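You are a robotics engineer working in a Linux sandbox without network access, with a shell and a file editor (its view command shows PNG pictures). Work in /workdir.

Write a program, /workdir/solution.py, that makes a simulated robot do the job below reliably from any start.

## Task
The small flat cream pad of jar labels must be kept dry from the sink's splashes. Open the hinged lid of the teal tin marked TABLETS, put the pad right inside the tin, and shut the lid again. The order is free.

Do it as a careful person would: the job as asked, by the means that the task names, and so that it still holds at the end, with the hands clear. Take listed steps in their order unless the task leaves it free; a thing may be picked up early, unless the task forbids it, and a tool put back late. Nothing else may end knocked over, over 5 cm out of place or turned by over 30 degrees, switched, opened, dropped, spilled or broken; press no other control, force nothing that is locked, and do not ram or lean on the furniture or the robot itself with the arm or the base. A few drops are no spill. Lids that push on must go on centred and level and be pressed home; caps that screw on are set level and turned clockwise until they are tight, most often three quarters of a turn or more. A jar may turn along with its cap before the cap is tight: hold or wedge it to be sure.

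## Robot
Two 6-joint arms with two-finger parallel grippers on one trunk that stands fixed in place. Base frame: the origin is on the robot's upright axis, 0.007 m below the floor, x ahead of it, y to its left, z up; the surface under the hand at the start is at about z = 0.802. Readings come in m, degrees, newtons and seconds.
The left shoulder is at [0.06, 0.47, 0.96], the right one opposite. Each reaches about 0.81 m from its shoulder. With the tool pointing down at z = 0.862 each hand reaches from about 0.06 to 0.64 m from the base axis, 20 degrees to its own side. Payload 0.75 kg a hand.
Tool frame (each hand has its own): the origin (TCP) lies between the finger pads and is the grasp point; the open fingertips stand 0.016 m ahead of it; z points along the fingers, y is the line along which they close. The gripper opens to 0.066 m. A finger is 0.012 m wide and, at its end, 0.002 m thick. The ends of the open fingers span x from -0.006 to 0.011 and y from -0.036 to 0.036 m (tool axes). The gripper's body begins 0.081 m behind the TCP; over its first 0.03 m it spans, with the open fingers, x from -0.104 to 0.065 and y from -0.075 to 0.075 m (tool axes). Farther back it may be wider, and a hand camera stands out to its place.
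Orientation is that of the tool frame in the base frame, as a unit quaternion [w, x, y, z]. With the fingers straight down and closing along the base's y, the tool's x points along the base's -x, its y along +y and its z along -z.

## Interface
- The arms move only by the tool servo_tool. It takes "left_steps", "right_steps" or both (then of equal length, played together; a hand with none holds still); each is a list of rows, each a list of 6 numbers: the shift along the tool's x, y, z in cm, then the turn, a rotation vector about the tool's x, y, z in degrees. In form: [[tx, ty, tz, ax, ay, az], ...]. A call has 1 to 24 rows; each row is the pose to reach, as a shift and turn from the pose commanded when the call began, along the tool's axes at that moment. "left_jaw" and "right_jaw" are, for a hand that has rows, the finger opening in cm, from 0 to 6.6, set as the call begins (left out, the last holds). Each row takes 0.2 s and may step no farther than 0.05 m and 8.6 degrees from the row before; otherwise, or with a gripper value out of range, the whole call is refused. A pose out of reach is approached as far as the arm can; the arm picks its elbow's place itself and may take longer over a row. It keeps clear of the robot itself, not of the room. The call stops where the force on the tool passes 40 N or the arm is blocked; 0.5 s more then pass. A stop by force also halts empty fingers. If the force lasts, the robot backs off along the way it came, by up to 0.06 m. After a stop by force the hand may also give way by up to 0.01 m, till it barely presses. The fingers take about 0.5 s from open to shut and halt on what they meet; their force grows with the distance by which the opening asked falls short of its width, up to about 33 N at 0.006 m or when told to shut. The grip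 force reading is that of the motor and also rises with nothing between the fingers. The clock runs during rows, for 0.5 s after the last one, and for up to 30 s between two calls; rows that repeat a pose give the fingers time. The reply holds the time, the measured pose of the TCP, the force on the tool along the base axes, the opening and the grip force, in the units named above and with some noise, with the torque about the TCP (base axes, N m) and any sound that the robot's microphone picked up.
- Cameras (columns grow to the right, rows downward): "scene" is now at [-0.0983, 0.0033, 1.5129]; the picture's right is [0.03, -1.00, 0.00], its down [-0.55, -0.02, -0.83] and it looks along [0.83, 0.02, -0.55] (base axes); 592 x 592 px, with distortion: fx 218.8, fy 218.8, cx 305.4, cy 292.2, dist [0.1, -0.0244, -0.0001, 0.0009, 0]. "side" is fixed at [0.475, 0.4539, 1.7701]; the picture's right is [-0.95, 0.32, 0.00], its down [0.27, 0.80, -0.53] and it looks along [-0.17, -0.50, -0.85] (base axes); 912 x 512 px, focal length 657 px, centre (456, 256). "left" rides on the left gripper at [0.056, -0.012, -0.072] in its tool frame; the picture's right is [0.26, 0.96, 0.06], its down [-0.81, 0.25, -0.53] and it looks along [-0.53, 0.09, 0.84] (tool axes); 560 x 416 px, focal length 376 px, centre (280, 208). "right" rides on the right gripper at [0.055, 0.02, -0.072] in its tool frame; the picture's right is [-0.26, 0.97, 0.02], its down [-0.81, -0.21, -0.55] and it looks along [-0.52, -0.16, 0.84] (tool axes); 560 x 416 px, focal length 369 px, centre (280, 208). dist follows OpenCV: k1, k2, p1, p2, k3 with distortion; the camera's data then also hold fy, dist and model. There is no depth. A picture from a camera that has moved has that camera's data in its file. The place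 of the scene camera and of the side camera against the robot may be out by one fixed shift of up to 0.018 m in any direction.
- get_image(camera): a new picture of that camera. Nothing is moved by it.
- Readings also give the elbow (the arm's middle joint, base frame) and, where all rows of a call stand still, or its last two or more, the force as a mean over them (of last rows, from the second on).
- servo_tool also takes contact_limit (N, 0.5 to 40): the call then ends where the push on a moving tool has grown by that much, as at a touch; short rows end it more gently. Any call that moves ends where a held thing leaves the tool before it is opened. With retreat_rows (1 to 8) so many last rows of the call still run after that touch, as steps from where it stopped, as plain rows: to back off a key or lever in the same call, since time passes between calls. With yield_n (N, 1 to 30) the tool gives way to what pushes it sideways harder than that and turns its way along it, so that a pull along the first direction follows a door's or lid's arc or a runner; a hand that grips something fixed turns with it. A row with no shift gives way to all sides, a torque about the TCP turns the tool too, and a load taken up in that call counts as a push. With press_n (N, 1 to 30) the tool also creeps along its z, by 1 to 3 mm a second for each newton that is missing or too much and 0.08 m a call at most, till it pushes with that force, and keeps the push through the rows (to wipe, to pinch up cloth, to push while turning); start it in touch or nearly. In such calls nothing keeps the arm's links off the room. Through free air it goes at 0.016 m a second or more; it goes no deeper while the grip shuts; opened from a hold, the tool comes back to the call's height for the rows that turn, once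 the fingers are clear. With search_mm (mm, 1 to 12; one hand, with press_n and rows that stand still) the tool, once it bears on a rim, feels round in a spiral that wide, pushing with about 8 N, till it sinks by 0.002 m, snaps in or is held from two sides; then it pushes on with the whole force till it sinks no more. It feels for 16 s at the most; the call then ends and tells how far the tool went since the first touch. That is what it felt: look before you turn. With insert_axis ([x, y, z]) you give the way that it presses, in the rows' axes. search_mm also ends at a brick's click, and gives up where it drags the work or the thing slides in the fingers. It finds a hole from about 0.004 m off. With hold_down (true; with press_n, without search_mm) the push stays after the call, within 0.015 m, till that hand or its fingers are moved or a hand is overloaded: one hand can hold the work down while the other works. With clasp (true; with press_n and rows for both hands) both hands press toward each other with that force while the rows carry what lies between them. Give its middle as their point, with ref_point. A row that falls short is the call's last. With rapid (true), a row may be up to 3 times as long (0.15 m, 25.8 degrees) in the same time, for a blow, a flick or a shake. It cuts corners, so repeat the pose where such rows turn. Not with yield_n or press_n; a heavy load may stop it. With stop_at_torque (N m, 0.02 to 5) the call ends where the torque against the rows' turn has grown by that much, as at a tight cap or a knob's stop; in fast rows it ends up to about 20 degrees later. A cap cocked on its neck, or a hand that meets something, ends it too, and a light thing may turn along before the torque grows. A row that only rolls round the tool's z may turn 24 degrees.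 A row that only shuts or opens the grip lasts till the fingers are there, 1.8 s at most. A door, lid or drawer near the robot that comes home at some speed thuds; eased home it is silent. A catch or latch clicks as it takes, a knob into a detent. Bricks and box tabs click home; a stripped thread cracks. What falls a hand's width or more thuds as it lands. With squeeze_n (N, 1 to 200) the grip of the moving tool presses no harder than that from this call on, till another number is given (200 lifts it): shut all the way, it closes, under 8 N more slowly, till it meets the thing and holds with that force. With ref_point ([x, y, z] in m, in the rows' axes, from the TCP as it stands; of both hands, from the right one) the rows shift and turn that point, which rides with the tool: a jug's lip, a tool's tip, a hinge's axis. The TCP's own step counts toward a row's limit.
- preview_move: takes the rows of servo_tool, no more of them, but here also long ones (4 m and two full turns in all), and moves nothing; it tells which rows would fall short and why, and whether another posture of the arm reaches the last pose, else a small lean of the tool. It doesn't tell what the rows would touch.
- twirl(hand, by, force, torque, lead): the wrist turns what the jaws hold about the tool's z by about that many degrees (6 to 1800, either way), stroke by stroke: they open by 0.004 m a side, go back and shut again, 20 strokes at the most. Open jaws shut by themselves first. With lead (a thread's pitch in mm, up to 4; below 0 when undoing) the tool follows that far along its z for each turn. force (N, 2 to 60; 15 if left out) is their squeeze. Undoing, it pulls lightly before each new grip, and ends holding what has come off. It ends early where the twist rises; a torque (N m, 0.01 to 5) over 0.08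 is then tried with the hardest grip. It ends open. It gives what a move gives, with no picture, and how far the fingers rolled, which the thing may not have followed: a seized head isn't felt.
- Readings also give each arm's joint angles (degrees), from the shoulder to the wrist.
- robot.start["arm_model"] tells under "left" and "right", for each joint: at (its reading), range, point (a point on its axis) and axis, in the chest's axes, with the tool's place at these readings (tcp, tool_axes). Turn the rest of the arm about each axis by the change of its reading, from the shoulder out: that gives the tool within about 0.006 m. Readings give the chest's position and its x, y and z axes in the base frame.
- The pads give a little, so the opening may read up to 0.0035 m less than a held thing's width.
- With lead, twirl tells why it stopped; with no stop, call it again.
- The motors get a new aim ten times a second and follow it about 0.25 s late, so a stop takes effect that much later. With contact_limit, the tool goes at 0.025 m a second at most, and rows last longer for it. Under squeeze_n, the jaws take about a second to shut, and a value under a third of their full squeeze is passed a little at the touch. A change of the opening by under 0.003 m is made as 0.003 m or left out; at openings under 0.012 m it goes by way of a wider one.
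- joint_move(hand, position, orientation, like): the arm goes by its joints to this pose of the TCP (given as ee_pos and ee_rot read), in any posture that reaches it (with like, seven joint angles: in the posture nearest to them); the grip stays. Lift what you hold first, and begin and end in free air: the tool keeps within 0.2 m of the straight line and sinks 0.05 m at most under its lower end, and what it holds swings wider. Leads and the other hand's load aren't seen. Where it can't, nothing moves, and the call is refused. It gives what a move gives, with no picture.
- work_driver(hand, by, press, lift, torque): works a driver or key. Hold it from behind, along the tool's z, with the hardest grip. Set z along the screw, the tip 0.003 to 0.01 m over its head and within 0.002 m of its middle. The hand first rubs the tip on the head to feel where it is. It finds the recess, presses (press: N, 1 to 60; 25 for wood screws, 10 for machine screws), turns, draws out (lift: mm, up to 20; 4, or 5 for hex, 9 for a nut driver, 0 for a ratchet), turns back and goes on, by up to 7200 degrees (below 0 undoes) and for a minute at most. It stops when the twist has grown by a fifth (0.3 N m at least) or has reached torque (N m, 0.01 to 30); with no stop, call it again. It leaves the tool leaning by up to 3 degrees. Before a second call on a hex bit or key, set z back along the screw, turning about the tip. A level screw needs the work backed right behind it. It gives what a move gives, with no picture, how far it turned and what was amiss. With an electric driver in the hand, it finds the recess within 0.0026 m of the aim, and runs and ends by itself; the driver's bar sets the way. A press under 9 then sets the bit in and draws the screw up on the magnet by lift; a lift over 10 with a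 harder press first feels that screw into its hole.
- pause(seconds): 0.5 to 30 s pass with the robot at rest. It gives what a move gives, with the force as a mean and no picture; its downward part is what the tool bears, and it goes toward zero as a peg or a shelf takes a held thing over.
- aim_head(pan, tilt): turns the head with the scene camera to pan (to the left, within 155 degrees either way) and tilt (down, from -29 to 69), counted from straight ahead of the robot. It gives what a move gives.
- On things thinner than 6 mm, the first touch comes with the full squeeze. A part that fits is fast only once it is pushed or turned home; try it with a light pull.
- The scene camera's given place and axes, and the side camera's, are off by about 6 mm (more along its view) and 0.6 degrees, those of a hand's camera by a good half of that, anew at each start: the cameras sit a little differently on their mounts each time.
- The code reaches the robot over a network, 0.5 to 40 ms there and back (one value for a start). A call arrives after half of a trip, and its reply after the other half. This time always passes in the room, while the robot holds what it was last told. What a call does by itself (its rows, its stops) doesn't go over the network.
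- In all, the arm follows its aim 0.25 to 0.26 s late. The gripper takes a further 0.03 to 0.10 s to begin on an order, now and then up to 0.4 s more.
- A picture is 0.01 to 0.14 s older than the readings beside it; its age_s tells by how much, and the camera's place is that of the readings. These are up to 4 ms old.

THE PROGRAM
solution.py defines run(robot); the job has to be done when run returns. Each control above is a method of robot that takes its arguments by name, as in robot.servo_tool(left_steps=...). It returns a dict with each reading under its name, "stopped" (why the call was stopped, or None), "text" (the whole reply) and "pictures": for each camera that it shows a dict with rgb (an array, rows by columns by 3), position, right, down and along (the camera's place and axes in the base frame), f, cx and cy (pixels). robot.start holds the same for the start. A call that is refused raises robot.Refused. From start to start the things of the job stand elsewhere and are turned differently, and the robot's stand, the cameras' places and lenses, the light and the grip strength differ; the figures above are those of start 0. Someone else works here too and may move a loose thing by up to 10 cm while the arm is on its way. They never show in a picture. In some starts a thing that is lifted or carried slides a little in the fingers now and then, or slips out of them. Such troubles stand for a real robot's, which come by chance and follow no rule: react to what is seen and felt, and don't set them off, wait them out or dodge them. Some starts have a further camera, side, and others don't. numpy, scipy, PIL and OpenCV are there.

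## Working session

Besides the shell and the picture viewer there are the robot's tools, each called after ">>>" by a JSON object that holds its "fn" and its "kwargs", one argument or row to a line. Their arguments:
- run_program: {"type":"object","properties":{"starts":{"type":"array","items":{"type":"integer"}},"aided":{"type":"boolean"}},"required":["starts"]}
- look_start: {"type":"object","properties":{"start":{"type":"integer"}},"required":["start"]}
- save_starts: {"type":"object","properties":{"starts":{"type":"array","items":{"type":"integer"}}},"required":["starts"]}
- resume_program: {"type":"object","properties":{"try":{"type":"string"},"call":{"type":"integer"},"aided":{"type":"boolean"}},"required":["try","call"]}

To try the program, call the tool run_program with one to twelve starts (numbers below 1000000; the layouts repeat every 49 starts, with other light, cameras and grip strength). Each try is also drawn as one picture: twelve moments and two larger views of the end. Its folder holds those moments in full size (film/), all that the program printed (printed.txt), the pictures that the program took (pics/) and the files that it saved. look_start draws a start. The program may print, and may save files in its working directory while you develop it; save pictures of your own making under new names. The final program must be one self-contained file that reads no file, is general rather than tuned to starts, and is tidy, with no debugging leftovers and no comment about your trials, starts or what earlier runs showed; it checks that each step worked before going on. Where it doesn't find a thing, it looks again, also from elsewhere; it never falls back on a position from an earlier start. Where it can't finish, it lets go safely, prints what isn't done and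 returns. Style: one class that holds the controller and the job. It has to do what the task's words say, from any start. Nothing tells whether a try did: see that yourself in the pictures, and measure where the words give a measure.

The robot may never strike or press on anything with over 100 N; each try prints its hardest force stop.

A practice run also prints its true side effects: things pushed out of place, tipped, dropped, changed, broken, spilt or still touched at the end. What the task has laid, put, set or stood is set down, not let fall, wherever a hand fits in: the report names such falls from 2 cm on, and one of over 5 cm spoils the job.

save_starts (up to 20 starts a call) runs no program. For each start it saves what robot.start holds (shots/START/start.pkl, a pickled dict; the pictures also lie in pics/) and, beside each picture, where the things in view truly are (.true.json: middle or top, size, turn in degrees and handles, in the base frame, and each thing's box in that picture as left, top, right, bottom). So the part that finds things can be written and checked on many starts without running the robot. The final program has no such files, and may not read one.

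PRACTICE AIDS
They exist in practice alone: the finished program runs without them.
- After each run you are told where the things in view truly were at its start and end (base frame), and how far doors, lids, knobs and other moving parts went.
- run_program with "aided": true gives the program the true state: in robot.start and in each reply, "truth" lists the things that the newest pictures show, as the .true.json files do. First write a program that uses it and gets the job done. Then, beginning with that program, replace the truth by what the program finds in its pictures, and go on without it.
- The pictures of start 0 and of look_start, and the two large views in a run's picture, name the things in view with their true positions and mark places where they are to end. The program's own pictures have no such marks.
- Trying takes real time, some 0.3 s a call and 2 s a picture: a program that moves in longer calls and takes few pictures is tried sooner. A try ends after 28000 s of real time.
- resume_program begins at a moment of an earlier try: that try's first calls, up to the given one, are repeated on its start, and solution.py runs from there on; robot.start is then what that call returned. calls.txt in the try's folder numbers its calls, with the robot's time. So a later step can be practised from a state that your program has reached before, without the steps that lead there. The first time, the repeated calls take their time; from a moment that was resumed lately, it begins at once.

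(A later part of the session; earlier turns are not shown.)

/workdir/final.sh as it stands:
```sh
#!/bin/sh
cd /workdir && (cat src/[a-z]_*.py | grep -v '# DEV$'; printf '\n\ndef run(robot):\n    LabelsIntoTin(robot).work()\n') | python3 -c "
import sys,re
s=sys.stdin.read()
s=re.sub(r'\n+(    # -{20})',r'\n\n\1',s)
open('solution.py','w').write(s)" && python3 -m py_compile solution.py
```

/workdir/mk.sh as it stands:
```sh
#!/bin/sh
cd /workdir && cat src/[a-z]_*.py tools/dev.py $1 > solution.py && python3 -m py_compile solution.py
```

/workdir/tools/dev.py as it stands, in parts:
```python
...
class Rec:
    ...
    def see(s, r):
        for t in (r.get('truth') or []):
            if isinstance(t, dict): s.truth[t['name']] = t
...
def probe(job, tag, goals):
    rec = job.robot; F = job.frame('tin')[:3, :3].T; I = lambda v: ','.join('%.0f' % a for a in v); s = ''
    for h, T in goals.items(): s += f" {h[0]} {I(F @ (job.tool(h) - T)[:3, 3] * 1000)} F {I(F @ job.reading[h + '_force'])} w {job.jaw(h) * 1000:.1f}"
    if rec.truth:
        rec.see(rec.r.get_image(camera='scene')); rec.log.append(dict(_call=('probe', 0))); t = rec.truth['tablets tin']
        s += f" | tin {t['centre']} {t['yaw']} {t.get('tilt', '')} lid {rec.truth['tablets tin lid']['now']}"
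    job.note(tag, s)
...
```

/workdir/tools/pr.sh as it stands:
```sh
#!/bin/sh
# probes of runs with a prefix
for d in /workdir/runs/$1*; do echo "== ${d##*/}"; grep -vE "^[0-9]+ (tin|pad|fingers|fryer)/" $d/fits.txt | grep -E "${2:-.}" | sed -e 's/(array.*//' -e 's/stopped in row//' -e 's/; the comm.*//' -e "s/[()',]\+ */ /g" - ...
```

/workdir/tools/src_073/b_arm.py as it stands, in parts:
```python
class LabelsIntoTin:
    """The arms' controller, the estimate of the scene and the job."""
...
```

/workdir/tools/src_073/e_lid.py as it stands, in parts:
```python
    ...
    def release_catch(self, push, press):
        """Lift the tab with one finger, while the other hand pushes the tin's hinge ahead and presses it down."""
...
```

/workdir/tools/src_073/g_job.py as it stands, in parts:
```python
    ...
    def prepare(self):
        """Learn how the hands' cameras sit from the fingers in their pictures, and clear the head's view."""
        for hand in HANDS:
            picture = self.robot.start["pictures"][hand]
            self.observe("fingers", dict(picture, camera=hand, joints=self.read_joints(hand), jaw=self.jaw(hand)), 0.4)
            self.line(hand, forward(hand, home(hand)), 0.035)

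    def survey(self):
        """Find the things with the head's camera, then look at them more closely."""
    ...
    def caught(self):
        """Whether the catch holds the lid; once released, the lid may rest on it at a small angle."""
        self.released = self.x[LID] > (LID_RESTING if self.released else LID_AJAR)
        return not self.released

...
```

>>> {"fn": "run_program", "kwargs": {
  "starts": [1027,1028,1026],
  "aided": true
}}

```text
start 1027: the program ran to its end; ended at 444 s after 271 calls; force stops 0; side effects: none; picture: runs/077_start1027/film.png
truly, at the start (base frame, m): tablets tin lid middle [0.452, -0.089, 0.956], turned to -0.0 degrees (shut 0.0, open 100.0); pad of jar labels middle [0.423, 0.13, 0.906], turned -8.0 degrees; tablets tin middle [0.451, -0.089, 0.928], turned 55.0 degrees; right fryer dial middle [0.599, -0.013, 1.15], turned to 0.0 degrees (shut 0.0, open 240.0); right fryer drawer middle [0.641, -0.013, 0.979], slid to 0.0 (shut 0.0, open 0.2); left fryer dial middle [0.6, 0.162, 1.15], turned to 0.0 degrees (shut 0.0, open 240.0)
truly, at the end (base frame, m): tablets tin lid middle [0.439, -0.079, 0.956], turned to -0.0 degrees (shut 0.0, open 100.0); pad of jar labels middle [0.435, -0.086, 0.925], turned 149.0 degrees; tablets tin middle [0.438, -0.078, 0.928], turned 56.0 degrees; left fryer dial middle [0.6, 0.162, 1.15], turned to 0.0 degrees (shut 0.0, open 240.0)
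truly, parts that move: tablets tin lid turns from 0 (shut) to 100 (open) degrees: -0 at the start, -0 to 100 on the way, -0 at the end; right fryer dial turns from 0 (shut) to 240 (open) degrees: 0 at the start, 0 to 0 on the way, 0 at the end; right fryer drawer slides from 0 (shut) to 200 (open) mm: 0 at the start, 0 to 0 on the way, 0 at the end; left fryer dial turns from 0 (shut) to 240 (open) degrees: 0 at the start, 0 to 0 on the way, 0 at the end; left fryer drawer slides from 0 (shut) to 200 (open) mm: 0 at the start, 0 to 0 on the way, 0 at the end; dishwasher door turns from 0 (shut) to 88 (open) degrees: -0 at the start, -0 to -0 on the way, -0 at the end
Trouble: the pad isn't where it was seen.

start 1028: the program ran to its end; ended at 362 s after 228 calls; force stops 3, the hardest at 53 N; side effects: none; picture: runs/077_start1028/film.png
truly, at the start (base frame, m): tablets tin lid middle [0.383, 0.138, 0.962], turned to -0.0 degrees (shut 0.0, open 100.0); pad of jar labels middle [0.353, 0.354, 0.911], turned -53.0 degrees; tablets tin middle [0.384, 0.138, 0.933], turned -72.0 degrees; left fryer dial middle [0.587, 0.342, 1.156], turned to 0.0 degrees (shut 0.0, open 240.0); right fryer dial middle [0.604, 0.168, 1.156], turned to 0.0 degrees (shut 0.0, open 240.0); left fryer drawer middle [0.629, 0.346, 0.985], slid to 0.0 (shut 0.0, open 0.2); right fryer drawer middle [0.645, 0.172, 0.985], slid to 0.0 (shut 0.0, open 0.2)
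truly, at the end (base frame, m): tablets tin lid middle [0.39, 0.131, 0.962], turned to -0.0 degrees (shut 0.0, open 100.0); pad of jar labels middle [0.388, 0.134, 0.93], turned 14.0 degrees; tablets tin middle [0.391, 0.131, 0.933], turned -76.0 degrees; left fryer dial middle [0.587, 0.342, 1.156], turned to 0.0 degrees (shut 0.0, open 240.0); left fryer drawer middle [0.629, 0.346, 0.985], slid to 0.0 (shut 0.0, open 0.2)
truly, parts that move: tablets tin lid turns from 0 (shut) to 100 (open) degrees: -0 at the start, -0 to 100 on the way, -0 at the end; left fryer dial turns from 0 (shut) to 240 (open) degrees: 0 at the start, 0 to 0 on the way, 0 at the end; right fryer dial turns from 0 (shut) to 240 (open) degrees: 0 at the start, 0 to 0 on the way, 0 at the end; left fryer drawer slides from 0 (shut) to 200 (open) mm: 0 at the start, 0 to 0 on the way, 0 at the end; right fryer drawer slides from 0 (shut) to 200 (open) mm: 0 at the start, 0 to 0 on the way, 0 at the end; dishwasher door turns from 0 (shut) to 88 (open) degrees: -0 at the start, -0 to -0 on the way, -0 at the end

start 1026: the program ran to its end; ended at 525 s after 329 calls; force stops 0; side effects: none; picture: runs/077_start1026/film.png
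truly, at the start (base frame, m): tablets tin lid middle [0.472, 0.05, 0.971], turned to -0.0 degrees (shut 0.0, open 100.0); pad of jar labels middle [0.436, 0.262, 0.92], turned 170.0 degrees; tablets tin middle [0.472, 0.049, 0.942], turned -172.0 degrees; right fryer dial middle [0.58, 0.151, 1.165], turned to 0.0 degrees (shut 0.0, open 240.0); left fryer dial middle [0.567, 0.326, 1.165], turned to 0.0 degrees (shut 0.0, open 240.0); right fryer drawer middle [0.622, 0.154, 0.994], slid to 0.0 (shut 0.0, open 0.2); left fryer drawer middle [0.609, 0.329, 0.994], slid to 0.0 (shut 0.0, open 0.2); washing-up bowl middle [0.543, -0.608, 0.881], turned -88.0 degrees; air fryer middle [0.708, 0.248, 1.07], turned -86.0 degrees
truly, at the end (base frame, m): tablets tin lid middle [0.469, 0.046, 0.971], turned to -0.0 degrees (shut 0.0, open 100.0); pad of jar labels middle [0.47, 0.043, 0.939], turned 95.0 degrees; tablets tin middle [0.469, 0.045, 0.942], turned -176.0 degrees; left fryer dial middle [0.567, 0.326, 1.165], turned to 0.0 degrees (shut 0.0, open 240.0); left fryer drawer middle [0.609, 0.329, 0.994], slid to 0.0 (shut 0.0, open 0.2); right fryer dial middle [0.58, 0.151, 1.165], turned to 0.0 degrees (shut 0.0, open 240.0)
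truly, parts that move: tablets tin lid turns from 0 (shut) to 100 (open) degrees: -0 at the start, -0 to 99.1 on the way, -0 at the end; right fryer dial turns from 0 (shut) to 240 (open) degrees: 0 at the start, 0 to 0 on the way, 0 at the end; left fryer dial turns from 0 (shut) to 240 (open) degrees: 0 at the start, 0 to 0 on the way, 0 at the end; right fryer drawer slides from 0 (shut) to 200 (open) mm: 0 at the start, 0 to 0 on the way, 0 at the end; left fryer drawer slides from 0 (shut) to 200 (open) mm: 0 at the start, 0 to 0 on the way, 0 at the end; hot tap turns from 0 (shut) to 80 (open) degrees: 0 at the start, 0 to 0 on the way, 0 at the end; dishwasher door turns from 0 (shut) to 88 (open) degrees: -0 at the start, -0 to -0 on the way, -0 at the end
Trouble: the pad isn't where it was seen.
```

```bash
cd /workdir && ./final.sh; tools/pr.sh 077 'hold|lift|STOP|heard|release' | cut -c1-140; python3 - <<'E'
import pickle
log=pickle.load(open('runs/077_start1027/log.pkl','rb'))
for r in log[28:45]:
    for t in r.get('truth') or []:
        if t['name']=='tablets tin': print(t)
E
```

```text
== 077_start1026
8 release the catch left [-2 -139] 
27 hold 0.4 r 1 0 -0 F -9 4 7 w 16.1 | tin [0.472 0.05 0.942] -172.0 0 lid -0.0
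29 hold 0.7 r 1 0 -1 F -5 -3 17 w 16.7 | tin [0.472 0.051 0.942] -172.0 0 lid -0.0
31 hold 1 r 2 1 -1 F -15 3 21 w 17.4 | tin [0.472 0.051 0.942] -172.0 0 lid -0.0
33 hold 1 r 2 1 -1 F -15 3 23 w 18.0 | tin [0.472 0.051 0.942] -172.0 0 lid -0.0
40 lift 0.012 l -0 -0 1 F 1 -2 -16 w 66.0 r 0 1 -1 F -13 3 23 w 18.0 | tin [0.471 0.051 0.942] -172.0 0 lid 0.0
42 lift 0.02 l -1 -0 1 F 0 -2 -19 w 66.0 r 0 2 -1 F -13 3 24 w 18.0 | tin [0.471 0.052 0.942] -172.0 0 lid 0.1
44 lift 0.028 l 1 0 10 F 0 -4 -19 w 66.0 r 2 2 -0 F -17 6 21 w 17.4 | tin [0.47 0.055 0.946] -172.0 4 lid 0.1
46 STOP 7 right hand : the held thing left the tool
128 release the catch right [-143 -3] 
146 hold 0.4 l 1 1 0 F -8 1 3 w 16.7 | tin [0.398 0.016 0.942] 4.0 0 lid -0.0
148 hold 0.7 l 1 1 0 F -13 1 6 w 16.7 | tin [0.398 0.016 0.942] 4.0 0 lid -0.0
150 hold 1 l 1 1 -0 F -26 -2 4 w 17.0 | tin [0.398 0.016 0.942] 4.0 0 lid -0.0
152 hold 1 l 1 0 -0 F -27 -2 4 w 17.0 | tin [0.398 0.016 0.942] 4.0 0 lid -0.0
159 lift 0.012 r 4 -2 0 F 1 -1 -16 w 66.0 l 1 1 -0 F -26 -2 6 w 17.4 | tin [0.398 0.016 0.942] 4.0 0 lid 0.1
161 lift 0.02 r 3 -2 14 F 1 -1 -12 w 66.0 l 1 1 1 F -27 -3 9 w 18.0 | tin [0.398 0.016 0.942] 4.0 0 lid 6.6
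164 STOP 2 left hand : the held thing left the tool
322 heard: click
== 077_start1027
9 release the catch right [-140 -5] 
27 hold 0.4 l 2 -1 -1 F 3 -2 9 w 14.3 | tin [0.451 -0.089 0.928] 55.0 0 lid -0.0
29 hold 0.7 l 2 -1 -2 F -1 -1 14 w 15.4 | tin [0.451 -0.089 0.928] 55.0 0 lid -0.0
31 hold 1 l 2 -1 -3 F -3 -1 24 w 15.9 | tin [0.451 -0.089 0.928] 55.0 0 lid -0.0
33 hold 1 l 2 -0 -3 F -5 -1 23 w 16.2 | tin [0.451 -0.089 0.928] 55.0 0 lid -0.0
40 lift 0.012 r -2 -1 -4 F 11 2 -19 w 65.9 l 1 -1 -3 F -7 -1 25 w 15.7 | tin [0.45 -0.088 0.93] 55.0 2 lid 0.0
42 lift 0.02 r -3 -1 -0 F 8 1 -21 w 65.9 l 1 -1 -2 F -12 0 26 w 15.4 | tin [0.45 -0.087 0.932] 55.0 4 lid 0.1
44 lift 0.028 r -4 -0 9 F 8 1 -20 w 65.9 l 1 -1 -2 F -12 1 26 w 14.6 | tin [0.451 -0.088 0.936] 56.0 9 lid 0.1
45 STOP 2 left hand : the held thing left the tool
80 release the catch right [-139 -3] 
97 hold 0.4 l 2 2 3 F -4 2 2 w 14.9 | tin [0.405 -0.134 0.928] 0.0 0 lid -0.0
99 hold 0.7 l 3 1 3 F -5 3 7 w 15.1 | tin [0.405 -0.134 0.928] 0.0 0 lid -0.0
101 hold 1 l 3 1 2 F -21 -0 9 w 14.9 | tin [0.405 -0.134 0.928] 0.0 0 lid -0.0
103 hold 1 l 3 1 2 F -19 2 11 w 14.9 | tin [0.405 -0.134 0.928] 0.0 0 lid -0.0
107 lift 0.012 r 1 -2 7 F -1 1 -13 w 65.9 l 1 -1 2 F -22 -0 13 w 14.9 | tin [0.405 -0.134 0.928] 0.0 0 lid 4.3
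109 lift 0.02 r 1 -2 16 F -1 0 -13 w 65.9 l 1 -1 3 F -22 0 13 w 14.6 | tin [0.405 -0.134 0.928] 0.0 0 lid 8.3
111 STOP 5 left hand : the held thing left the tool
239 heard: click
== 077_start1028
8 release the catch right [-31 -1] 
26 hold 0.4 l -1 -0 2 F -8 3 12 w 15.2 | tin [0.369 0.136 0.933] -73.0 0 lid -0.0
28 hold 0.7 l 10 -4 -19 F -3 -0 9 w 14.4 | tin [0.351 0.132 0.933] -73.0 0 lid -0.0
30 hold 1 l 12 -11 -34 F -16 5 22 w 14.6 | tin [0.345 0.133 0.933] -73.0 0 lid -0.0
32 hold 1 l 12 -11 -35 F -19 9 30 w 14.9 | tin [0.345 0.133 0.933] -73.0 0 lid -0.0
35 STOP 4 right hand : the force on the tool passed its limit [-1.7 0.9 1.2] [-1.5 4.5 0.3]
37 lift 0.012 r 13 -9 12 F 9 -2 -13 w 66.0 l -7 -4 -36 F -2 -4 -0 w 13.3 | tin [0.35 0.135 0.94] -69.0 7 lid 0.0
75 release the catch right [-141 -3] 
93 hold 0.4 l -5 5 4 F -18 -4 10 w 18.1 | tin [0.416 0.027 0.933] 5.0 0 lid -0.0
95 hold 0.7 l -5 5 4 F -27 -7 10 w 18.1 | tin [0.416 0.027 0.933] 5.0 0 lid -0.0
97 hold 1 l -5 5 4 F -32 -5 14 w 18.0 | tin [0.416 0.027 0.933] 5.0 0 lid -0.0
99 hold 1 l -5 5 4 F -32 -7 13 w 18.0 | tin [0.416 0.027 0.933] 5.0 0 lid -0.0
106 lift 0.012 r -0 -0 -1 F -3 2 -17 w 66.0 l -8 6 4 F -33 -6 15 w 18.0 | tin [0.416 0.027 0.933] 5.0 0 lid 0.1
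107 STOP 3 left hand : the force on the tool passed its limit a [-5.1 6.0 1.3] [2.7 1.3 4.1]
108 lift 0.02 r -0 -1 9 F -1 3 4 w 66.0 l -9 6 6 F -6 -4 1 w 17.1 | tin [0.416 0.027 0.933] 5.0 0 lid 4.7
188 STOP 3 left hand : the force on the tool passed its limit a [-7.5 0.6 2.3] [0.2 0.5 1.2]
221 heard: click
{'name': 'tablets tin', 'centre': [0.451, -0.089, 0.928], 'size': [0.15, 0.11, 0.05], 'yaw': 55.0, 'tilt': 0, 'foot_top_z': [0.903, 0.953]}
{'name': 'tablets tin', 'centre': [0.451, -0.089, 0.928], 'size': [0.15, 0.11, 0.05], 'yaw': 55.0, 'tilt': 0, 'foot_top_z': [0.903, 0.953]}
{'name': 'tablets tin', 'centre': [0.451, -0.089, 0.928], 'size': [0.15, 0.11, 0.05], 'yaw': 55.0, 'tilt': 0, 'foot_top_z': [0.903, 0.953]}
{'name': 'tablets tin', 'centre': [0.451, -0.089, 0.928], 'size': [0.15, 0.11, 0.05], 'yaw': 55.0, 'tilt': 0, 'foot_top_z': [0.903, 0.953]}
{'name': 'tablets tin', 'centre': [0.451, -0.089, 0.928], 'size': [0.15, 0.11, 0.05], 'yaw': 55.0, 'tilt': 0, 'foot_top_z': [0.903, 0.953]}
{'name': 'tablets tin', 'centre': [0.451, -0.089, 0.928], 'size': [0.15, 0.11, 0.05], 'yaw': 55.0, 'tilt': 0, 'foot_top_z': [0.903, 0.953]}
{'name': 'tablets tin', 'centre': [0.451, -0.089, 0.928], 'size': [0.15, 0.11, 0.05], 'yaw': 55.0, 'tilt': 0, 'foot_top_z': [0.903, 0.953]}
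{'name': 'tablets tin', 'centre': [0.451, -0.088, 0.928], 'size': [0.15, 0.11, 0.05], 'yaw': 55.0, 'tilt': 0, 'foot_top_z': [0.903, 0.953]}
{'name': 'tablets tin', 'centre': [0.45, -0.088, 0.93], 'size': [0.15, 0.11, 0.05], 'yaw': 55.0, 'tilt': 2, 'foot_top_z': [0.903, 0.957]}
{'name': 'tablets tin', 'centre': [0.45, -0.087, 0.932], 'size': [0.15, 0.11, 0.05], 'yaw': 55.0, 'tilt': 4, 'foot_top_z': [0.903, 0.961]}
{'name': 'tablets tin', 'centre': [0.451, -0.088, 0.936], 'size': [0.15, 0.11, 0.05], 'yaw': 56.0, 'tilt': 9, 'foot_top_z': [0.903, 0.969]}
```

```bash
cd /workdir && ls runs/076_start1027/film; cat runs/076_start1027/calls.txt | tail -3; grep -l "tablet" runs/*/fits.txt | head -3; grep -c "thud" runs/0[67]*/fits.txt | grep -v ":0" | wc -l; ls -d runs/0[67]* | wc -l; grep -h "heard\|ound" runs/0[67]*/fits.txt | sed 's/^[0-9]* //' | sed 's/[0-9.]\+/N/g' | sort | uniq -c | sort -rn | head
```

```text
00_0s.png
01_6s.png
02_12s.png
03_21s.png
04_27s.png
05_33s.png
06_44s.png
07_49s.png
08_55s.png
09_61s.png
10_66s.png
11_66s.png
41 59.2 s servo_tool
42 60.8 s servo_tool
43 66.1 s servo_tool
0
112
     65 heard: click
     23 TROUBLE the pad wasn't found
      1 TROUBLE the tin wasn't found
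```

```bash
cd /workdir && python3 - <<'E'
s=open('tools/dev.py').read()
s=s.replace("rec.see(rec.r.get_image(camera='scene')); rec.log.append(dict(_call=('probe', 0))); t =","t =")
open('tools/dev.py','w').write(s)
E
cat > /tmp/stop1.py <<'E'

def only_unlatch(job):
    job.prepare(); job.survey()
    if job.caught(): job.release_catch(12, 28)
LabelsIntoTin.work = only_unlatch
E
./mk.sh /tmp/stop1.py; F=runs/076_start1027/film; python3 - <<'E'
import cv2,numpy as np
F='/workdir/runs/076_start1027/film/'
ims=[cv2.imread(F+f) for f in ('06_44s.png','07_49s.png','08_55s.png','09_61s.png')]
print(ims[0].shape)
ims=[cv2.resize((255*(im[230:370,280:440]/255.)**.6).astype('u1'),None,fx=4,fy=4,interpolation=cv2.INTER_CUBIC) for im in ims]
cv2.imwrite('/workdir/v/a.png',np.vstack([np.hstack(ims[:2]),np.hstack(ims[2:])]))
E
```

```text
(400, 640, 3)
```

View /workdir/v/a.png

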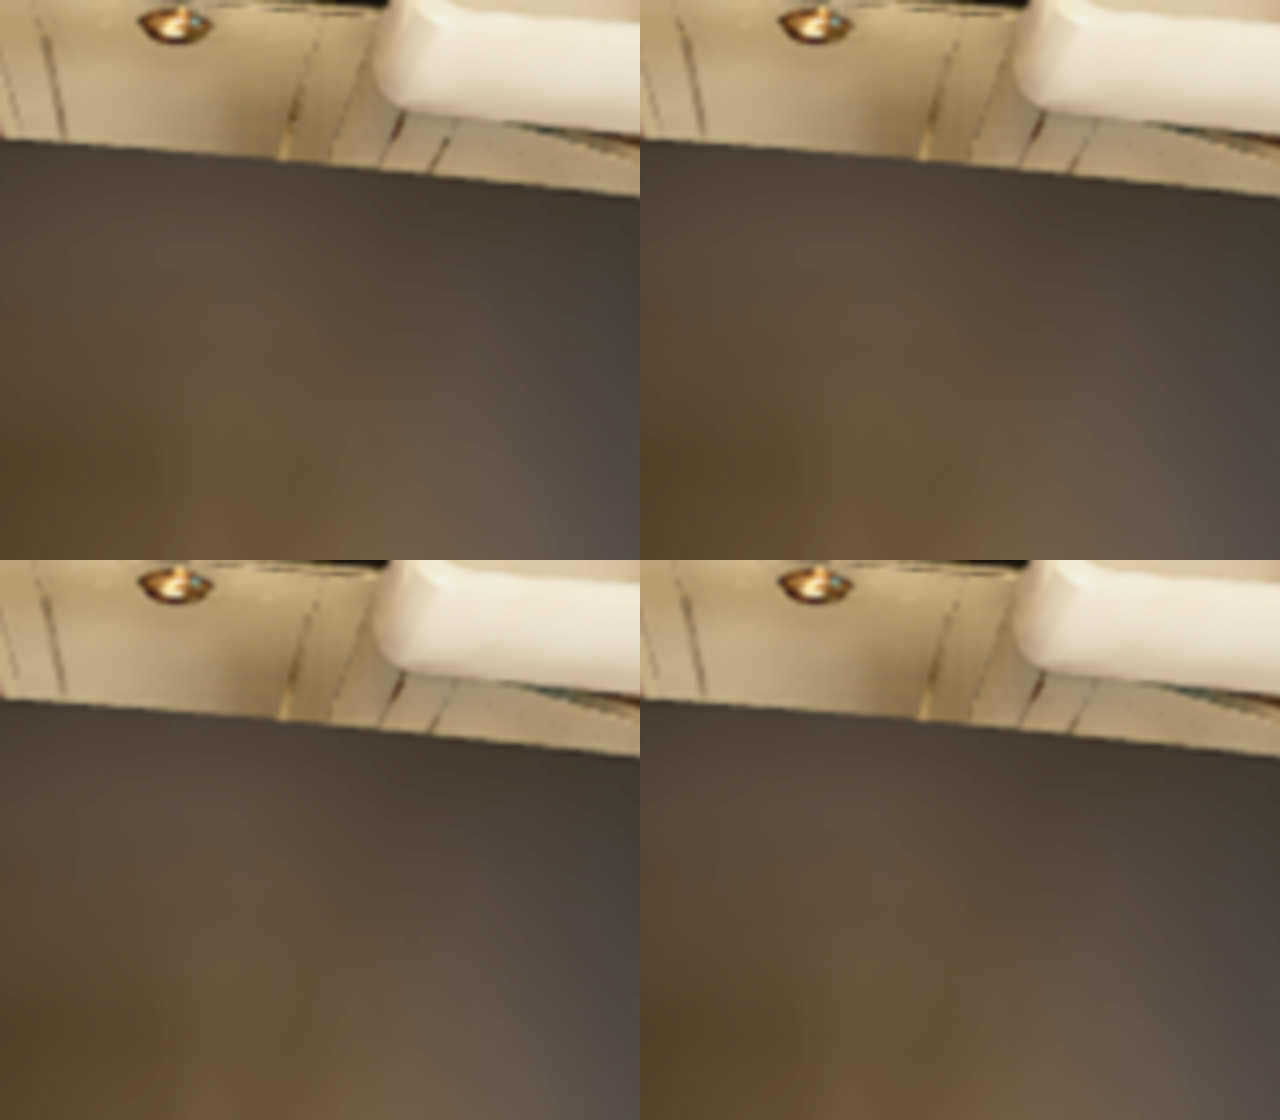

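>>> {"fn": "run_program", "kwargs": {
  "starts": [1027],
  "aided": true
}}

```text
start 1027: the program ran to its end; ended at 67 s after 46 calls; force stops 0; side effects: tablet tipped; tablet tipped; picture: runs/078_start1027/film.png
truly, at the start (base frame, m): tablets tin lid middle [0.452, -0.089, 0.956], turned to -0.0 degrees (shut 0.0, open 100.0); pad of jar labels middle [0.423, 0.13, 0.906], turned -8.0 degrees; tablets tin middle [0.451, -0.089, 0.928], turned 55.0 degrees; right fryer dial middle [0.599, -0.013, 1.15], turned to 0.0 degrees (shut 0.0, open 240.0); right fryer drawer middle [0.641, -0.013, 0.979], slid to 0.0 (shut 0.0, open 0.2); left fryer dial middle [0.6, 0.162, 1.15], turned to 0.0 degrees (shut 0.0, open 240.0)
truly, at the end (base frame, m): tablets tin lid middle [0.432, -0.088, 0.956], turned to -0.0 degrees (shut 0.0, open 100.0); pad of jar labels middle [0.423, 0.13, 0.906], turned -8.0 degrees; tablets tin middle [0.431, -0.088, 0.928], turned 59.0 degrees; right fryer dial middle [0.599, -0.013, 1.15], turned to 0.0 degrees (shut 0.0, open 240.0); right fryer drawer middle [0.641, -0.013, 0.979], slid to 0.0 (shut 0.0, open 0.2); left fryer dial middle [0.6, 0.162, 1.15], turned to 0.0 degrees (shut 0.0, open 240.0)
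truly, parts that move: tablets tin lid turns from 0 (shut) to 100 (open) degrees: -0 at the start, -0 to 0.1 on the way, -0 at the end; right fryer dial turns from 0 (shut) to 240 (open) degrees: 0 at the start, 0 to 0 on the way, 0 at the end; right fryer drawer slides from 0 (shut) to 200 (open) mm: 0 at the start, 0 to 0 on the way, 0 at the end; left fryer dial turns from 0 (shut) to 240 (open) degrees: 0 at the start, 0 to 0 on the way, 0 at the end; left fryer drawer slides from 0 (shut) to 200 (open) mm: 0 at the start, 0 to 0 on the way, 0 at the end
```

```bash
cd /workdir && ./final.sh; cat > tools/rel.py <<'E'
import pickle,sys,numpy as np
np.set_printoptions(precision=0,suppress=True)
log=pickle.load(open(f'/workdir/runs/{sys.argv[1]}/log.pkl','rb'))
a,b=int(sys.argv[2]),int(sys.argv[3]); F=None
for i,r in enumerate(log):
    th={t['name']:t for t in r.get('truth') or [] if isinstance(t,dict)}
    t=th.get('tablets tin')
    if t and (F is None or i<=a):
        y=np.radians(t['yaw']-90); F=np.array([[np.cos(y),np.sin(y),0],[-np.sin(y),np.cos(y),0],[0,0,1]]); o=np.array(t['centre'])
    if a<=i<=b and 'left_force' in r:
        I=lambda v:','.join('%.0f'%x for x in v)
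        print(i,r['_call'][0][:5],*[f"{h[0]} {I(F@(r[h+'_ee_pos']-o)*1e3)} F {I(F@r[h+'_force'])} w{r[h+'_gripper_width']*1e3:.1f}" for h in ('left','right')],'|',t and (I(F@(t['centre']-o)*1e3),t['yaw'],t['tilt'],th.get('tablets tin lid',{}).get('now')),(r['stopped'] or '')[:45])
E
python3 tools/rel.py 078_start1027 24 46
```

```text
24 servo l -63,7,39 F 4,-1,6 w14.9 r 83,7,54 F -9,-15,2 w65.9 | ('0,0,0', 55.0, 0, -0.0) 
25 servo l -63,8,37 F -1,-2,6 w15.4 r 83,7,54 F -9,-15,1 w65.9 | ('0,0,0', 55.0, 0, -0.0) 
26 servo l -63,8,36 F 1,-3,15 w16.7 r 83,7,54 F -8,-15,1 w65.9 | ('0,0,0', 55.0, 0, -0.0) 
27 servo l -63,8,36 F -2,-2,22 w17.0 r 83,7,54 F -8,-14,1 w65.9 | ('0,0,0', 55.0, 0, -0.0) 
28 servo l -63,8,36 F -2,-2,22 w16.7 r 83,7,54 F -8,-15,1 w65.9 | ('0,0,0', 55.0, 0, -0.0) 
30 servo l -63,8,36 F -1,-1,23 w16.7 r 65,10,55 F 16,17,-2 w65.9 | ('0,0,0', 55.0, 0, -0.0) 
31 servo l -63,8,36 F -3,-2,25 w16.7 r 65,8,55 F 22,19,-2 w65.9 | ('0,0,0', 55.0, 0, -0.0) 
32 servo l -63,8,36 F -3,-1,24 w16.7 r 63,9,52 F 2,-16,4 w65.9 | ('0,0,0', 55.0, 0, -0.0) 
33 servo l -63,8,36 F -2,-1,24 w16.5 r 62,8,52 F 25,21,-3 w65.9 | ('0,0,0', 54.0, 0, -0.0) 
34 servo l -63,8,37 F -4,-1,24 w16.5 r 59,8,57 F 15,0,-14 w65.9 | ('-2,-0,2', 54.0, 3, 0.0) 
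35 servo l -64,8,37 F -9,0,24 w16.5 r 59,8,60 F 14,1,-16 w65.9 | ('-2,-0,4', 54.0, 5, 0.1) 
36 servo l -64,7,37 F -10,0,26 w15.9 r 57,8,65 F 13,0,-19 w65.9 | ('-2,-0,6', 54.0, 7, 0.1) 
37 servo l -64,7,39 F 6,-1,2 w13.8 r 57,8,76 F 1,-0,-1 w65.9 | ('1,-1,11', 55.0, 13, 0.1) stopped in row 3 (left hand): the held thing 
38 servo l -64,6,39 F 3,-1,2 w14.0 r 56,8,78 F 15,19,-4 w65.9 | ('1,-1,11', 55.0, 13, 0.0) 
39 servo l -68,-8,73 F -1,-1,-9 w14.3 r 58,8,79 F 15,16,-4 w65.9 | ('-8,-11,29', 62.0, 6, 0.0) 
40 servo l -82,2,133 F 17,-4,-2 w13.5 r 53,9,82 F 10,16,-3 w65.9 | ('-17,-11,0', 59.0, 0, -0.0) 
41 servo l -82,2,133 F 18,-6,-1 w13.5 r 53,10,54 F 2,2,7 w65.9 | ('-17,-11,0', 59.0, 0, -0.0) 
42 servo l -82,2,133 F 19,-6,-1 w13.5 r 88,11,54 F -11,-14,-0 w65.9 | ('-17,-11,0', 59.0, 0, -0.0) 
43 servo l -83,3,132 F 15,-3,-2 w65.9 r 88,11,54 F -12,-15,-0 w65.9 | ('-17,-11,0', 59.0, 0, -0.0) 
44 servo l -469,332,231 F 10,5,9 w65.9 r 88,11,54 F -11,-14,-1 w65.9 | ('-17,-11,0', 59.0, 0, -0.0) 
45 servo l -470,333,231 F 9,5,9 w65.9 r 25,-133,108 F -0,2,5 w65.9 | ('-17,-11,0', 59.0, 0, -0.0) 
```

```bash
cd /workdir && python3 - <<'E'
import pickle,glob,numpy as np,collections
rows=[]
for f in sorted(glob.glob('runs/0[67]*/log.pkl')):
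    try: log=pickle.load(open(f,'rb'))
    except Exception: continue
    log=[r for r in log if 'left_force' in r]
    for a,b in zip(log,log[1:]):
        if b.get('stopped') and b['_call'][0]=='servo_tool':
            idle=[h for h in('left','right') if h+'_steps' not in b['_call'][1]]
            for h in idle:
                kind='held' if 'held' in b['stopped'] else 'force' if 'force' in b['stopped'] else b['stopped'][:50]
                rows.append((kind,h+' hand' in b['stopped'],np.linalg.norm(a[h+'_force']),np.linalg.norm(b[h+'_force']),1e3*np.linalg.norm(np.array(a[h+'_ee_pos'])-b[h+'_ee_pos']),b['stopped']))
g=collections.defaultdict(list)
for r in rows: g[r[:2]].append(r[2:5])
for k,v in g.items():
    v=np.array(v); print(k,len(v),'F before',np.percentile(v[:,0],[0,50,100]).round(),'after',np.percentile(v[:,1],[0,50,90,100]).round(),'moved',np.percentile(v[:,2],[0,50,100]).round(1))
print({r[0]:r[5] for r in rows})
E
sed -n 1,22p runs/077_start1028/fits.txt | cut -c1-170; python3 tools/rel.py 077_start1028 19 42
```

```text
('force', False) 10 F before [10. 13. 35.] after [1. 1. 3. 5.] moved [0.  0.1 0.4]
('held', False) 27 F before [ 1.  6. 13.] after [0. 2. 5. 8.] moved [0.  0.3 2.6]
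('held', True) 5 F before [21. 26. 28.] after [3. 3. 5. 6.] moved [1.4 2.1 3.5]
('force', True) 1 F before [37. 37. 37.] after [8. 8. 8. 8.] moved [1.9 1.9 1.9]
{'force': 'stopped in row 3 (left hand): the force on the tool passed its limit at 53 N (the readings are from after the stop); the commanded pose is now the measured one', 'held': 'stopped in row 3 (left hand): the held thing left the tool; the commanded pose is now the measured one'}
0 fingers/left [0.62, 0.6, 0.61] mount [ 2.1 -0.9  5.1] S8
1 fingers/right [0.98] mount [-0.7  0.2 -2.6] S1
4 fryer/scene [0.52, 0.52] at 0.584 0.251 5 z0 0.908 lid 0.0 S1
4 tin/scene [0.76, 0.85, 0.35] at 0.376 0.139 -162 z0 0.908 lid -0.7 S1
4 pad/scene [1.0] at 0.344 0.351 127 z0 0.908 lid -0.7 poise [0. 0. 0.] S0
6 tin/left [0.85] at 0.380 0.139 -163 z0 0.907 lid -0.0 rel [ 3. -7.  4.] S4
8 pad/left [1.0] at 0.349 0.357 127 z0 0.907 lid 0.0 poise [ 0. -0.  0.] rel [-5.  6. -0.] S1
8 inside False [ 75. 265.   6.]
8 release the catch right [-31, -1] (array([0.9811, 0.5265, 0.1258, 0.0198, 0.0001]), array([-0.    ,  1.3498,  0.9275, -0.9153,  0.0148]))
10 tin/left [0.91] at 0.382 0.137 -163 z0 0.903 lid -0.3 rel [ 6. -7. -7.] S7
14 tin/right [0.89] at 0.385 0.138 -163 z0 0.904 lid -0.2 rel [ 2. -1. -7.] S3
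16 tin/right [0.88] at 0.386 0.138 -162 z0 0.907 lid -0.1 rel [-5. -3.  6.] S3
26 ('hold', 0.4)  l -1,-0,2 F -8,3,12 w 15.2 | tin [0.369, 0.136, 0.933] -73.0 0 lid -0.0
28 ('hold', 0.7)  l 10,-4,-19 F -3,-0,9 w 14.4 | tin [0.351, 0.132, 0.933] -73.0 0 lid -0.0
30 ('hold', 1)  l 12,-11,-34 F -16,5,22 w 14.6 | tin [0.345, 0.133, 0.933] -73.0 0 lid -0.0
32 ('hold', 1)  l 12,-11,-35 F -19,9,30 w 14.9 | tin [0.345, 0.133, 0.933] -73.0 0 lid -0.0
33 tin/right [0.23, 0.23, 0.23] at 0.375 0.140 -162 z0 0.907 lid -0.1 rel [ 3. -6. -0.] S3
35 STOP stopped in row 4 (right hand): the force on the tool passed its limit  [-1.7, 0.9, 1.2] [-1.5, 4.5, 0.3]
37 ('lift', 0.012)  r 13,-9,12 F 9,-2,-13 w 66.0 l -7,-4,-36 F -2,-4,-0 w 13.3 | tin [0.35, 0.135, 0.94] -69.0 7 lid 0.0
47 tin/right [0.8, 0.83, 0.8] at 0.371 0.137 -153 z0 0.907 lid -1.1 rel [  8. -19.  -1.] S7
47 drag -10 1.0 {'left': array([ 2.  ,  0.27, -1.5 ,  0.78, -1.  ]), 'right': array([ 2.  ,  0.27, -1.1 ,  0.78,  1.  ])}
50 tin/right [0.81, 0.81, 0.81] at 0.372 0.137 -153 z0 0.907 lid -0.1 rel [ 1. -2.  2.] S2
19 servo l -85,-1,51 F -6,1,7 w14.3 r 95,9,58 F -3,-3,6 w66.0 | ('0,0,0', -72.0, 0, -0.0) 
20 servo l -84,-1,50 F -15,12,2 w14.4 r 95,9,58 F -2,-2,6 w66.0 | ('1,-0,0', -72.0, 0, -0.0) 
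21 servo l -83,-3,50 F -8,7,-3 w14.5 r 95,9,58 F -2,-2,6 w66.0 | ('3,-2,0', -72.0, 0, -0.0) 
22 servo l -83,-3,50 F -1,-3,9 w14.4 r 95,9,58 F -3,-3,6 w66.0 | ('3,-2,0', -72.0, 0, -0.0) 
23 servo l -72,-3,49 F -18,12,1 w14.4 r 95,9,58 F -3,-3,6 w66.0 | ('14,-2,0', -73.0, 0, -0.0) 
24 servo l -72,-2,47 F -12,2,15 w14.7 r 95,9,58 F -3,-3,6 w66.0 | ('14,-2,0', -73.0, 0, -0.0) 
25 servo l -72,-3,47 F -8,3,12 w15.2 r 95,9,58 F -3,-3,7 w66.0 | ('15,-3,0', -73.0, 0, -0.0) 
27 servo l -60,-6,25 F -3,-0,9 w14.4 r 96,8,57 F -2,-2,5 w66.0 | ('33,-4,0', -73.0, 0, -0.0) 
29 servo l -58,-12,9 F -16,5,22 w14.6 r 100,5,56 F 3,-2,6 w65.9 | ('39,-7,0', -73.0, 0, -0.0) 
31 servo l -58,-13,9 F -19,9,30 w14.9 r 100,5,56 F 2,-3,5 w66.0 | ('39,-7,0', -73.0, 0, -0.0) 
34 servo l -58,-14,9 F -16,6,30 w14.3 r 99,-12,53 F 27,20,5 w65.9 | ('40,-9,0', -74.0, 0, -0.0) 
35 servo l -58,-14,8 F 1,-1,1 w14.2 r 98,-13,53 F 0,-5,0 w66.0 | ('39,-10,0', -74.0, 0, -0.0) stopped in row 4 (right hand): the force on t
36 servo l -65,-17,8 F -2,-4,-0 w13.3 r 91,-6,70 F 9,-2,-13 w66.0 | ('33,-8,7', -69.0, 7, 0.0) 
38 servo l -66,-18,8 F -3,-5,-1 w12.7 r 90,-6,76 F 10,2,-13 w66.0 | ('33,-8,10', -69.0, 10, 0.0) 
39 servo l -84,-17,35 F -0,1,-8 w14.3 r 79,3,79 F 2,1,-11 w66.0 | ('22,-2,11', -64.0, 12, 0.0) 
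40 servo l -94,-19,120 F 1,1,-10 w14.3 r 79,3,79 F 2,2,-11 w66.0 | ('22,-2,11', -64.0, 12, 0.0) 
41 servo l -94,-20,121 F -1,3,-8 w14.3 r 73,9,58 F -1,-4,6 w66.0 | ('10,2,1', -63.0, 0, 0.0) 
42 servo l -94,-20,121 F -1,3,-9 w14.3 r 107,8,58 F -11,-16,-7 w66.0 | ('10,3,0', -63.0, 0, -0.0) 
```

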